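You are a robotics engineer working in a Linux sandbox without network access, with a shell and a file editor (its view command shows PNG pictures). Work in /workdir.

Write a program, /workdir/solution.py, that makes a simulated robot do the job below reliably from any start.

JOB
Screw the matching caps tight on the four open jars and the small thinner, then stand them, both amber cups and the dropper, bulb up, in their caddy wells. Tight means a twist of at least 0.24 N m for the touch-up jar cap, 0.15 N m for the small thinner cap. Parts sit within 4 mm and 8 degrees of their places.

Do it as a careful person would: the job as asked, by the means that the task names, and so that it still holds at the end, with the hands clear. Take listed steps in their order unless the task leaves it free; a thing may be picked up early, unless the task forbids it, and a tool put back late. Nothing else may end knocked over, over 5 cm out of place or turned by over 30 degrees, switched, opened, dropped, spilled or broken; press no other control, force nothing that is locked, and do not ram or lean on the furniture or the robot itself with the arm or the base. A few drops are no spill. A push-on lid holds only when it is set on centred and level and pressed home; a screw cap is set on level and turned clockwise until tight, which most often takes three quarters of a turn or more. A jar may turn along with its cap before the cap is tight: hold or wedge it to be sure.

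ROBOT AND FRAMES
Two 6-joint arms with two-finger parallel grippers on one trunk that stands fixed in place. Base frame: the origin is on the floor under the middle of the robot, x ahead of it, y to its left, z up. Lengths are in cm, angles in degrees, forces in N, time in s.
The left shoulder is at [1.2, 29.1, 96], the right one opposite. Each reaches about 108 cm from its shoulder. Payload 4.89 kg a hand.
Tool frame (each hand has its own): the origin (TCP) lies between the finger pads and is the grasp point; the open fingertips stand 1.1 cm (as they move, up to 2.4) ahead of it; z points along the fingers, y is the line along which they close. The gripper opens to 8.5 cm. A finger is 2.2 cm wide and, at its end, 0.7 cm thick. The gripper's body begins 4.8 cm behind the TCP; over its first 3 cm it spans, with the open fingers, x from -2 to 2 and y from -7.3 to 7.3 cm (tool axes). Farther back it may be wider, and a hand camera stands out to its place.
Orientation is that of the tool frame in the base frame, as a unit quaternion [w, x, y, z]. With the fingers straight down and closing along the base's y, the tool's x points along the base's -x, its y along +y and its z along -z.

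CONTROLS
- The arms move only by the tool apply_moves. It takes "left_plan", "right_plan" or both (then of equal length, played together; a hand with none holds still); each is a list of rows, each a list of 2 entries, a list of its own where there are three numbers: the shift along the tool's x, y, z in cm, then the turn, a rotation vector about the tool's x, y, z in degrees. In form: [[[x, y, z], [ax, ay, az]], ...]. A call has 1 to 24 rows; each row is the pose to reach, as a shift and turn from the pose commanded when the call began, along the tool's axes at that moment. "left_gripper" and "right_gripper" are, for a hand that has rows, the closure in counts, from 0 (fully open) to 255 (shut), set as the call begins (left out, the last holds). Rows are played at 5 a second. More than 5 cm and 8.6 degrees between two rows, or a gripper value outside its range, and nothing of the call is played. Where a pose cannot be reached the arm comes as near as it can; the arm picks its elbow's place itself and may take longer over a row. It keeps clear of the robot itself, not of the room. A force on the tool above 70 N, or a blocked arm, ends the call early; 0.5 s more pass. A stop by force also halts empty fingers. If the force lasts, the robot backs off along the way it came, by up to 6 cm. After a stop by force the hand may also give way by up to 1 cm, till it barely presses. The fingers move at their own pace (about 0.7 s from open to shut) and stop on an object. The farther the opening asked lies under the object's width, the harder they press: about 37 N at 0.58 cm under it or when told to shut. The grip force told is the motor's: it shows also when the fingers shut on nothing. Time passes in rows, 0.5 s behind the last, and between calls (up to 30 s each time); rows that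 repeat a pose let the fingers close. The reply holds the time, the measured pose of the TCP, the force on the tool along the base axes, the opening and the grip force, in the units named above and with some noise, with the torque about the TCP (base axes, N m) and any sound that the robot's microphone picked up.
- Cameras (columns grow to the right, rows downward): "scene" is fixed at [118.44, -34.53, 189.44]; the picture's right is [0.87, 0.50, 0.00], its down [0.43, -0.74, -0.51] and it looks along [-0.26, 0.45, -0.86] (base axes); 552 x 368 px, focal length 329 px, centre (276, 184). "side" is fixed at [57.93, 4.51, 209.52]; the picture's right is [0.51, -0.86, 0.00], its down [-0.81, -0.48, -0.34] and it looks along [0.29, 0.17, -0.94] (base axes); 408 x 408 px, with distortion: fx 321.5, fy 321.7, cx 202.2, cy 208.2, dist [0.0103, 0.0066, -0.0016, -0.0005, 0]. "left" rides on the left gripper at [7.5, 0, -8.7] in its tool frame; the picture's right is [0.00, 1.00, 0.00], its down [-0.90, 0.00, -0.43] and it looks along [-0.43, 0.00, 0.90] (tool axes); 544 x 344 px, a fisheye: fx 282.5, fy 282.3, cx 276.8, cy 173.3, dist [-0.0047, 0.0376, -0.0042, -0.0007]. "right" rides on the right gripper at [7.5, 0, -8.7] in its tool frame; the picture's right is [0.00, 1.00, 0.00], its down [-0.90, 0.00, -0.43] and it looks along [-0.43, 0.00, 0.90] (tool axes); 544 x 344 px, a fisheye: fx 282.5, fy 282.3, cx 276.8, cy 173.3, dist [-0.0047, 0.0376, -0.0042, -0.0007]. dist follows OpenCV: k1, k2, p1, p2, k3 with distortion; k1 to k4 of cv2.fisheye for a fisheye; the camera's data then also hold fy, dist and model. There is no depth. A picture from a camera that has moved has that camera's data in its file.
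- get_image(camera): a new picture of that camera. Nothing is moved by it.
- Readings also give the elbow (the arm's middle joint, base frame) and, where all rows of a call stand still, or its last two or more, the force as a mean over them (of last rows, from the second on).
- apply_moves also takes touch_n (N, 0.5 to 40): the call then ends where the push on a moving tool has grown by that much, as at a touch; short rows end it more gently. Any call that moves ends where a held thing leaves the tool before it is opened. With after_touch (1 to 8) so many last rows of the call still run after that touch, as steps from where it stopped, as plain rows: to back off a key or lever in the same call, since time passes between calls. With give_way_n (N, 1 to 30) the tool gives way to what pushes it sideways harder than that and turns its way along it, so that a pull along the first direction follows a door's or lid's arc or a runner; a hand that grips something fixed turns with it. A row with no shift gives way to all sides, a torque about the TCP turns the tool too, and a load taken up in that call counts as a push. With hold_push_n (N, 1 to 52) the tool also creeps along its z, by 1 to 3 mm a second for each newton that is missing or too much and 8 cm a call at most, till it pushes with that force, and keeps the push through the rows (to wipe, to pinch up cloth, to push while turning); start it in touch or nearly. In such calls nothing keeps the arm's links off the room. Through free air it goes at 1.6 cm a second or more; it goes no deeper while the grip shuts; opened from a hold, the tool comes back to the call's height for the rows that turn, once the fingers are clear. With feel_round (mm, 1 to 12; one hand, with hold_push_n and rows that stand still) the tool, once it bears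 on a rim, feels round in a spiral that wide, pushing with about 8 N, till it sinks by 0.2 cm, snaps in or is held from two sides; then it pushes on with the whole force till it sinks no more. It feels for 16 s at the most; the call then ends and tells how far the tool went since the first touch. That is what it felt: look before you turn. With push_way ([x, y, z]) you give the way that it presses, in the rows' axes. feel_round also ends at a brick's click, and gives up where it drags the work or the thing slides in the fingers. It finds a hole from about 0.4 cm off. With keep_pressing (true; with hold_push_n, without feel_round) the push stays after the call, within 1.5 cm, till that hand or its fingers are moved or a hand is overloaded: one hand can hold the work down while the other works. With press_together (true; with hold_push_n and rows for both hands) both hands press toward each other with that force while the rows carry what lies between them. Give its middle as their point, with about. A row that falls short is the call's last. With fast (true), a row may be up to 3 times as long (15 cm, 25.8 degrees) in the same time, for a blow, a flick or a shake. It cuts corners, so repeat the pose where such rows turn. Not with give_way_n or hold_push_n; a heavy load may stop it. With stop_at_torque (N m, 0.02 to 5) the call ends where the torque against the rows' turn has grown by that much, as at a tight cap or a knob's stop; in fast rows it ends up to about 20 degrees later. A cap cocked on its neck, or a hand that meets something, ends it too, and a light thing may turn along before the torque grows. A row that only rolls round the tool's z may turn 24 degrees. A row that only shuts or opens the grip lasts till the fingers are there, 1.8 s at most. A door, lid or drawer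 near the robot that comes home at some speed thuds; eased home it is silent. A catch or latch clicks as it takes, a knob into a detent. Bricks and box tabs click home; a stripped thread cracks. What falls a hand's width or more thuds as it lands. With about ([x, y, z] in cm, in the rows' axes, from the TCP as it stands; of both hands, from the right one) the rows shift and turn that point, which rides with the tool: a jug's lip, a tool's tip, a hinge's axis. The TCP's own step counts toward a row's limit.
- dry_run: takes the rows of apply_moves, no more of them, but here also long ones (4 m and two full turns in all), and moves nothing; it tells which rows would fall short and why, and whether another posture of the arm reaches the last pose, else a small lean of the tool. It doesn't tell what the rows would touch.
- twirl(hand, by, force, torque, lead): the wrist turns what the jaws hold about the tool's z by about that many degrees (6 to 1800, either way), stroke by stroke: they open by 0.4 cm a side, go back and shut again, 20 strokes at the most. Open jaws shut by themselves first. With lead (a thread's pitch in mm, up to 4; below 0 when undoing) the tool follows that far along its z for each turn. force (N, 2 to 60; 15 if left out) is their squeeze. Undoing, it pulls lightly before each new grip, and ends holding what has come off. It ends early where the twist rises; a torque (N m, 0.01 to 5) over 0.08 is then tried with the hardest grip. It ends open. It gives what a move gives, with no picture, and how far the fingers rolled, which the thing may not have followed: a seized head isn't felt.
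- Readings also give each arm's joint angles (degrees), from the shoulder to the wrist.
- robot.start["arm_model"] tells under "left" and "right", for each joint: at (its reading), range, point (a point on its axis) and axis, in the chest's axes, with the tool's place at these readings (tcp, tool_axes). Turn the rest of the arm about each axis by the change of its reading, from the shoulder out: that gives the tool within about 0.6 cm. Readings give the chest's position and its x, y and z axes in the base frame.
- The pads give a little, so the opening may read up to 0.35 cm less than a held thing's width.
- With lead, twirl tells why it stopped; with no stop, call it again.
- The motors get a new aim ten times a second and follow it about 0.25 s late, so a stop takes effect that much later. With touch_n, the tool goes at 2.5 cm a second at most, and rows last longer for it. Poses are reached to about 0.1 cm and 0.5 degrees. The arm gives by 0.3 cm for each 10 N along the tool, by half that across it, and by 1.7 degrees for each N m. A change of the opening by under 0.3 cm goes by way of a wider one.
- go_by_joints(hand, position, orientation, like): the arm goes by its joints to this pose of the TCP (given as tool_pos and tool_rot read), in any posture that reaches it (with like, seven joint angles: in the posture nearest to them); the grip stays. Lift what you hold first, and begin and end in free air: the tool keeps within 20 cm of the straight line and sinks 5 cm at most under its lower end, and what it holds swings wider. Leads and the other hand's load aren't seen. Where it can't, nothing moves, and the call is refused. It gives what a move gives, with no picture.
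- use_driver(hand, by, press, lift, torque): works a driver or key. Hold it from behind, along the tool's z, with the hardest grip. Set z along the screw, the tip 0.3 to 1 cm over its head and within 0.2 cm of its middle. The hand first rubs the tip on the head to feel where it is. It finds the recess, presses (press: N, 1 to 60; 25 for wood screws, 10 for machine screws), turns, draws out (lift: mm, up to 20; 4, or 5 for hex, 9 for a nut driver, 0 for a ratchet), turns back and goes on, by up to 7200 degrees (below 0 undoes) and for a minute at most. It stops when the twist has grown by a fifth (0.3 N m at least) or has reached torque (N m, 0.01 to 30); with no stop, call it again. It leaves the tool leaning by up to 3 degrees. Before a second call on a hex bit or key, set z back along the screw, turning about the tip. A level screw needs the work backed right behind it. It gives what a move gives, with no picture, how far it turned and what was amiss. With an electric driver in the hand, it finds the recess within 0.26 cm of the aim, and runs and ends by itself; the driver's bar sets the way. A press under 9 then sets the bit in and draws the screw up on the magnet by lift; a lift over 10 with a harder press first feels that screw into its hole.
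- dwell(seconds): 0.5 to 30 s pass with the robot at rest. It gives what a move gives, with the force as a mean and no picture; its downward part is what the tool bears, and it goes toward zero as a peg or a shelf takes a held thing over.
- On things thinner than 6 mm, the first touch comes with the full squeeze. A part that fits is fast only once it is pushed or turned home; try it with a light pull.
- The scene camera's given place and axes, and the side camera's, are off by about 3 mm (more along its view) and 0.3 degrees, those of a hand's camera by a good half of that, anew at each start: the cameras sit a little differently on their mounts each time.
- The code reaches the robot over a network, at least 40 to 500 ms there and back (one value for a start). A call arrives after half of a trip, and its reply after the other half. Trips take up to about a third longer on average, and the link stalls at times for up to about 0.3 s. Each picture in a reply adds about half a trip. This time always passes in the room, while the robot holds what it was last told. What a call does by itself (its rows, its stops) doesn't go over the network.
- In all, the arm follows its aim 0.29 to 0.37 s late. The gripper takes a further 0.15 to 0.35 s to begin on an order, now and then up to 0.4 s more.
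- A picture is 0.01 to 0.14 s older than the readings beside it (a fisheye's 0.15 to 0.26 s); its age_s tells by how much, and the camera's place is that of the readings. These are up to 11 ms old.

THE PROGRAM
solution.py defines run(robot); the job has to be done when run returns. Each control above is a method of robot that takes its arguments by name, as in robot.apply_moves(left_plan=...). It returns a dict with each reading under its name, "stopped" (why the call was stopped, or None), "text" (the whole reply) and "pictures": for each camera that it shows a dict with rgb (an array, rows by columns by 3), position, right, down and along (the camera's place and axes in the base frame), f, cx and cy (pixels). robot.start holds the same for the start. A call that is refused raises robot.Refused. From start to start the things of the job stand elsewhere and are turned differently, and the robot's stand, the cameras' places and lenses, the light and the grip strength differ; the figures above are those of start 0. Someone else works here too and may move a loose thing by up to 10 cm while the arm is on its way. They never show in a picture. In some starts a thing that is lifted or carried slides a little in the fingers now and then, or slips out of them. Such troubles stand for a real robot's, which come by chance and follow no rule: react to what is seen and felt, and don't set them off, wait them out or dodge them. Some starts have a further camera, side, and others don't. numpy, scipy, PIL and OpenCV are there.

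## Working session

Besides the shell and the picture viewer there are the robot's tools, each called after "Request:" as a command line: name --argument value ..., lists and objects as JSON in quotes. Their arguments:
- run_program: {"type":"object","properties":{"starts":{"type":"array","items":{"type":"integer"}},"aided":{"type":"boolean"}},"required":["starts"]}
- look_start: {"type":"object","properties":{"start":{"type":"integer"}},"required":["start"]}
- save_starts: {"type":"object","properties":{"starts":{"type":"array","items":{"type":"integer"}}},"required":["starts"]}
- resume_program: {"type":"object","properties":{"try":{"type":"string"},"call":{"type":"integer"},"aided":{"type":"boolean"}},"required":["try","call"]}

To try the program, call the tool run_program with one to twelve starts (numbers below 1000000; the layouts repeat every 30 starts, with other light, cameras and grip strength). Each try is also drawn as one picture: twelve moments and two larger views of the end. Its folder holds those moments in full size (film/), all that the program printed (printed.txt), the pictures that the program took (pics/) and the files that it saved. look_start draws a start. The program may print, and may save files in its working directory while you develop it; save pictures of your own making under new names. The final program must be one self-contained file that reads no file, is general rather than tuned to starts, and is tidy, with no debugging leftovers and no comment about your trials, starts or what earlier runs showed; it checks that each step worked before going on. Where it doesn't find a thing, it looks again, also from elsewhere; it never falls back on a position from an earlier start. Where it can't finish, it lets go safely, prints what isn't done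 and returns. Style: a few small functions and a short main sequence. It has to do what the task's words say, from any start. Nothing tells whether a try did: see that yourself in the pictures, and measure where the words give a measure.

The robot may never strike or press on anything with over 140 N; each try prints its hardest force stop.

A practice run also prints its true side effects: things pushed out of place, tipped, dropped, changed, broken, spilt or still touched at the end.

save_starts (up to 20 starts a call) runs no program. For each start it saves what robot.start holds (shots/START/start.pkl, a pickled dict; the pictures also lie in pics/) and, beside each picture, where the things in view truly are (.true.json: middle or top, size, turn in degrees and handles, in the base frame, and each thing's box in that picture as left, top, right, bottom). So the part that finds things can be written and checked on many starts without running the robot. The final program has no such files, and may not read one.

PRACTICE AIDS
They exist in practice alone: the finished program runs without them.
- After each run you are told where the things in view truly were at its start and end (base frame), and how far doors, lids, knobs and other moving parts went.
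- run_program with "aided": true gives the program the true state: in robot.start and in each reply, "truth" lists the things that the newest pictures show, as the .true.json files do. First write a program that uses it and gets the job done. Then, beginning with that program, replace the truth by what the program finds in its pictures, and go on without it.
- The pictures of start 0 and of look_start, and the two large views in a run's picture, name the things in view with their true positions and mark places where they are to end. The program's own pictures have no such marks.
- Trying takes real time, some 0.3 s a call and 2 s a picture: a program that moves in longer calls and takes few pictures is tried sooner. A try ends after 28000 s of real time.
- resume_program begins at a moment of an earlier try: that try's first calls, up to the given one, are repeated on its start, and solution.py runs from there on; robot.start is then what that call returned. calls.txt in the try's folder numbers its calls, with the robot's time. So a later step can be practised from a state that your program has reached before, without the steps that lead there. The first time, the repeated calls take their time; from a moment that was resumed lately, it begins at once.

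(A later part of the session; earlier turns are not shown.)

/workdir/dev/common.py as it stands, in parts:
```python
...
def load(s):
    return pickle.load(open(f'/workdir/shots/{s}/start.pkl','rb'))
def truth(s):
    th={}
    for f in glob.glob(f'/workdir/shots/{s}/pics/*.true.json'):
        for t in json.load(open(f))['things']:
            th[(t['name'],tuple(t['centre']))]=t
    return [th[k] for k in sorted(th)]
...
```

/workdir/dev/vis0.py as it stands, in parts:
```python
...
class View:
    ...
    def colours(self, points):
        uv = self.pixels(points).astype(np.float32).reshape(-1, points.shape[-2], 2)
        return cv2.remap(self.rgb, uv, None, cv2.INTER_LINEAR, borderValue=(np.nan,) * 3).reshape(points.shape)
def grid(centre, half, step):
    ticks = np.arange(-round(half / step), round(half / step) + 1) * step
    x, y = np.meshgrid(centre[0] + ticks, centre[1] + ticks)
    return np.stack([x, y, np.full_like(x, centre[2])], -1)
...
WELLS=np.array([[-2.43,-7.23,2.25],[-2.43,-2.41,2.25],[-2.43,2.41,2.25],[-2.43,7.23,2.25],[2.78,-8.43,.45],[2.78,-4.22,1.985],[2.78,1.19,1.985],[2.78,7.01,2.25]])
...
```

```bash
cd /workdir; cat >> dev/vis0.py <<'E'
RING=[(30,55,160),(175,35,30),(120,125,130),(30,30,30)]
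def turn(yaw):
    return Rotation.from_euler('z',yaw,degrees=True).as_matrix()
def caddy_drawing(step):
    p=grid((0,0,0),11.2,step); p=p[:,np.abs(p[0,:,0])<6.9]
    im=np.full(p.shape,185,np.float32); im[(np.abs(p[...,:2])<[5.8,10.2]).all(-1)]=(160,140,105)
    for k,(x,y,r) in enumerate(WELLS):
        d=np.hypot(p[...,0]-x,p[...,1]-y)
        if k<4: im[d<r]=RING[k]; r-=.45
        im[d<r]=(45,35,28)
    return cv2.GaussianBlur(im,(0,0),.7)
def spot_caddy(view,centre,half,step=.4):
    drawing=caddy_drawing(step); best=(-1,None); h,w=drawing.shape[:2]
    flat=grid((0,0,0),half+11,step)
    for yaw in range(-90,90,6):
        points=flat@turn(yaw).T+centre
        rgb=np.nan_to_num(view.colours(points),nan=150)
        for flip in (1,-1):
            fit=cv2.matchTemplate(rgb,drawing[::flip,::flip],cv2.TM_CCOEFF_NORMED)
            _,top,_,(c,r)=cv2.minMaxLoc(fit)
            if top>best[0]: best=(top,np.r_[points[r+h//2,c+w//2],yaw+90-90*flip])
    return best
E
cat > /tmp/r.py <<'E'
import sys; sys.path.insert(0,'/workdir/dev')
from mkdata import *
from common import load,truth
t0=time.time()
for s in list(range(0,40))+[58,88]:
    d=load(s); t=[t for t in truth(s) if 'caddy' in t['name']][0]; tc=np.r_[t['centre'][:2],76.4,t['yaw']+90]; o=[]
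    for c,p in d['pictures'].items():
        sc,x=spot_caddy(View(p),np.array([75,5,76.4]),36); e=x-tc
        o.append(f"{c[:2]} {sc:.2f} {np.hypot(*e[:2]):4.1f} {e[3]:4.0f}")
    print(s,' | '.join(o))
print(time.time()-t0)
E
python /tmp/r.py
```

```text
0 sc 0.69  0.8   -2 | ri 0.48 24.7    4 | le 0.55 53.4  -74 | si 0.81  0.1   -2
1 sc 0.63  0.7   -2 | ri 0.53 22.3  184 | le 0.52  7.6  184 | si 0.79  0.2   -2
2 sc 0.72  0.5    2 | ri 0.50 32.3  176 | le 0.58 42.3   68 | si 0.82  0.4    2
3 sc 0.61  0.3   -1 | ri 0.47 31.9  191 | le 0.54 42.1   77 | si 0.71  0.2   -1
4 sc 0.66  0.9   -2 | ri 0.49 21.2   88 | le 0.54 39.7   64 | si 0.82  0.6   -2
5 sc 0.68  0.6    0 | ri 0.69  0.4    0 | le 0.51 40.6   78 | si 0.82  0.2    0
6 sc 0.62  1.8    0 | ri 0.47 45.4  174 | le 0.55 44.7  -90 | si 0.80  0.8    0
7 sc 0.66  0.3    0 | ri 0.46 32.2  180 | le 0.52 33.4   60 | si 0.82  0.5    0
8 sc 0.70  0.4    1 | ri 0.45 23.3   -5 | le 0.51 39.4   55 | si 0.82  0.8    1
9 sc 0.70  0.2   -1 | ri 0.51  0.2   -1 | le 0.66  0.3    5 | si 0.74  1.1   -1
10 sc 0.63  0.4   -3 | ri 0.51 10.3  171 | le 0.52 42.2   57 | si 0.77  0.4   -3
11 sc 0.60  0.3   -2 | ri 0.48 25.3  -14 | le 0.50 41.0   70 | si 0.83  0.6   -2
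12 sc 0.69  0.3    0 | ri 0.53 29.2  168 | le 0.67  0.3    0 | si 0.79  0.3    0
13 sc 0.59 43.4   78 | ri 0.42 32.1  180 | le 0.56 39.8   60 | si 0.81  0.4    0
14 sc 0.67  0.1    1 | ri 0.54  4.5  181 | le 0.60  0.9    1 | si 0.69  0.1    1
15 sc 0.70  0.6    3 | ri 0.49 41.1  105 | le 0.50 41.0   81 | si 0.82  0.3   -3
16 sc 0.60  2.1   -2 | ri 0.58 30.6   64 | le 0.65 40.2  226 | si 0.71  1.0   -2
17 sc 0.65  0.4    0 | ri 0.46 37.8  -90 | le 0.60 32.2   78 | si 0.73  0.4    0
18 sc 0.60  0.8    0 | ri 0.50 26.5  -12 | le 0.52 37.7   60 | si 0.70  0.6    0
19 sc 0.63  0.6    2 | ri 0.47 32.1  158 | le 0.56 32.2   68 | si 0.64  0.2    2
20 sc 0.62  0.6    2 | ri 0.48 31.9  176 | le 0.54 43.2   74 | si 0.82  0.6    2
21 sc 0.74  0.4   -3 | ri 0.47 53.2    9 | le 0.52 43.3   63 | si 0.72  0.4   -3
22 sc 0.75  0.2    1 | ri 0.49 24.8  169 | le 0.54 51.7  -95 | si 0.65  0.7    1
23 sc 0.67  0.1    0 | ri 0.45 30.5  186 | le 0.50 29.2   72 | si 0.83  0.6    0
24 sc 0.67  1.1   -2 | ri 0.51 31.0  160 | le 0.60 36.9   76 | si 0.83  0.5   -2
25 sc 0.72  1.2   -2 | ri 0.46 41.2  -86 | le 0.58  5.2  184 | si 0.80  0.2   -2
26 sc 0.72  1.0    0 | ri 0.48 25.8  174 | le 0.46 32.9  252 | si 0.82  0.2    0
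27 sc 0.64  0.7    0 | ri 0.44 36.1  192 | le 0.55 44.7  -90 | si 0.76  0.2    0
28 sc 0.68  1.3    0 | ri 0.67  0.4    0 | le 0.58 21.7  180 | si 0.75  0.0    0
29 sc 0.73  0.9    0 | ri 0.48 26.6  162 | le 0.54 36.2   78 | si 0.82  1.3    0
30 sc 0.68  0.4   -2 | ri 0.47 42.7  196 | le 0.53 50.9  280 | si 0.71  0.3   -2
31 sc 0.57 37.6  118 | ri 0.59 35.0   64 | le 0.52 42.5   46 | si 0.69  1.0   -2
32 sc 0.70  0.6    2 | ri 0.43 41.2  200 | le 0.54 42.9  272 | si 0.72  0.2    2
33 sc 0.72  0.7   -1 | ri 0.47 24.7    5 | le 0.56 50.2  -79 | si 0.73  0.6   -1
34 sc 0.61  1.0   -2 | ri 0.46 43.4  190 | le 0.54 45.9  268 | si 0.80  0.2   -2
35 sc 0.62  1.1    0 | ri 0.59  4.6  180 | le 0.75  0.7    0 | si 0.77  0.2    0
36 sc 0.69  0.9    0 | ri 0.48 29.5   -6 | le 0.59 29.7   72 | si 0.73  0.9    0
37 sc 0.76  1.6    0 | ri 0.47 29.0   -6 | le 0.55 42.3  264 | si 0.78  0.5    0
38 sc 0.73  0.3    1 | ri 0.47 24.2   -5 | le 0.53 43.7  -95 | si 0.80  0.8    1
39 sc 0.63  1.3   -1 | ri 0.49 21.6  191 | le 0.57 40.9   71 | si 0.82  0.2   -1
58 sc 0.60  0.8    0 | ri 0.68  0.0    0 | le 0.74  0.4    0 | si 0.63  0.6    0
88 sc 0.60  1.3    0 | ri 0.71  0.0    0 | le 0.75  0.0    0 | si 0.68  0.8    0
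62.378162145614624
```

```bash
cd /workdir; python - <<'E'
s=open('dev/vis0.py').read()
s=s.replace("return cv2.GaussianBlur(im,(0,0),.7)","return detail(cv2.GaussianBlur(im,(0,0),.7),step)")
s=s.replace("rgb=np.nan_to_num(view.colours(points),nan=150)","rgb=detail(np.nan_to_num(view.colours(points),nan=150),step)")
s=s.replace("def caddy_drawing","""def detail(rgb,step):
    level=np.log(rgb+25); level=2.5*level-1.5*level.mean(-1,keepdims=True)
    return level-cv2.GaussianBlur(level,(0,0),1.2/step)
def caddy_drawing""")
open('dev/vis0.py','w').write(s)
E
python /tmp/r.py | awk 'NR<=42' | tr '|' '\n' | awk '{n=NF; k=$(n-3); if ($(n-1)<2.5 && $n<8 && $n>-8) print k,"ok",$(n-2); else print k,"bad",$(n-2)}' | sort | awk '{k=$1" "$2; a[k]=a[k]" "$3} END{for(k in a) print k":"a[k]}' | sort
```

```text
le bad: 0.21 0.22 0.22 0.23 0.23 0.23 0.23 0.24 0.24 0.24 0.24 0.25 0.25 0.25 0.25 0.25 0.25 0.25 0.25 0.25 0.26 0.26 0.26 0.26 0.26 0.27 0.27 0.27 0.27 0.28 0.29 0.30
le ok: 0.38 0.54 0.58 0.58 0.58 0.59 0.65 0.69 0.75 0.76
ri bad: 0.22 0.22 0.22 0.23 0.23 0.23 0.23 0.23 0.23 0.24 0.24 0.24 0.24 0.24 0.25 0.25 0.25 0.25 0.25 0.25 0.25 0.26 0.26 0.26 0.27 0.27 0.27 0.27 0.28 0.28 0.28 0.31
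ri ok: 0.44 0.46 0.51 0.51 0.53 0.55 0.68 0.69 0.70 0.75
sc ok: 0.55 0.55 0.56 0.56 0.56 0.58 0.59 0.59 0.60 0.60 0.60 0.60 0.60 0.60 0.61 0.61 0.61 0.62 0.62 0.62 0.63 0.63 0.64 0.65 0.65 0.65 0.66 0.66 0.66 0.67 0.67 0.67 0.68 0.68 0.68 0.68 0.69 0.69 0.70 0.71 0.72 0.75
si ok: 0.53 0.57 0.60 0.60 0.63 0.63 0.63 0.64 0.65 0.65 0.65 0.65 0.66 0.66 0.66 0.67 0.67 0.67 0.68 0.69 0.69 0.69 0.69 0.69 0.70 0.70 0.70 0.71 0.71 0.71 0.72 0.72 0.72 0.72 0.73 0.73 0.73 0.73 0.74 0.74 0.75 0.75
```

```bash
cd /workdir; ls dev src; python - <<'E'
import sys; sys.path.insert(0,'dev')
from common import *
# where things lie in the caddy's frame
L=[];O={}
for s in range(30):
    T=truth(s); c=[t for t in T if 'caddy' in t['name']][0]; a=np.radians(c['yaw']+90); R=np.array([[np.cos(a),np.sin(a)],[-np.sin(a),np.cos(a)]])
    J=[t for t in T if any(k in t['name'] for k in ('touch-up','small thinner','amber','dropper'))]
    for t in J: L.append(R@(np.array(t['centre'][:2])-c['centre'][:2]))
    for t in T:
        if t not in J and t is not c: O.setdefault(t['name'],[]).append((min(np.hypot(*(np.array(t['centre'][:2])-j['centre'][:2])) for j in J),t.get('size')))
L=np.array(L); print(np.percentile(L,[0,1,5,50,95,99,100],axis=0).round(1))
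for k,v in O.items(): print(k,len(v),round(min(x[0] for x in v),1),v[0][1])
import matplotlib; matplotlib.use('Agg')
E
```

```text
dev:
acc.py
base0.py
cal0.py
common.py
data.pkl
kin0.py
mkdata.py
mont.py
p1.py
p2.py
p3.py
prof.py
short.py
vis0.py

src:
[[-18.  -41.6]
 [-17.  -33.5]
 [-13.9 -30.6]
 [ -3.6  -8.3]
 [ 10.4  30.2]
 [ 13.7  34.1]
 [ 17.8  38.6]]
kitchen scale tare button 5 16.9 None
left model wing 8 8.8 [18.0, 8.6, 1.6]
paint stirrer 7 9.4 [15.1, 0.8, 0.5]
art brush 5 10.4 [22.5, 0.9, 1.0]Traceback (most recent call last):
  File "<stdin>", line 13, in <module>
ModuleNotFoundError: No module named 'matplotlib'
```

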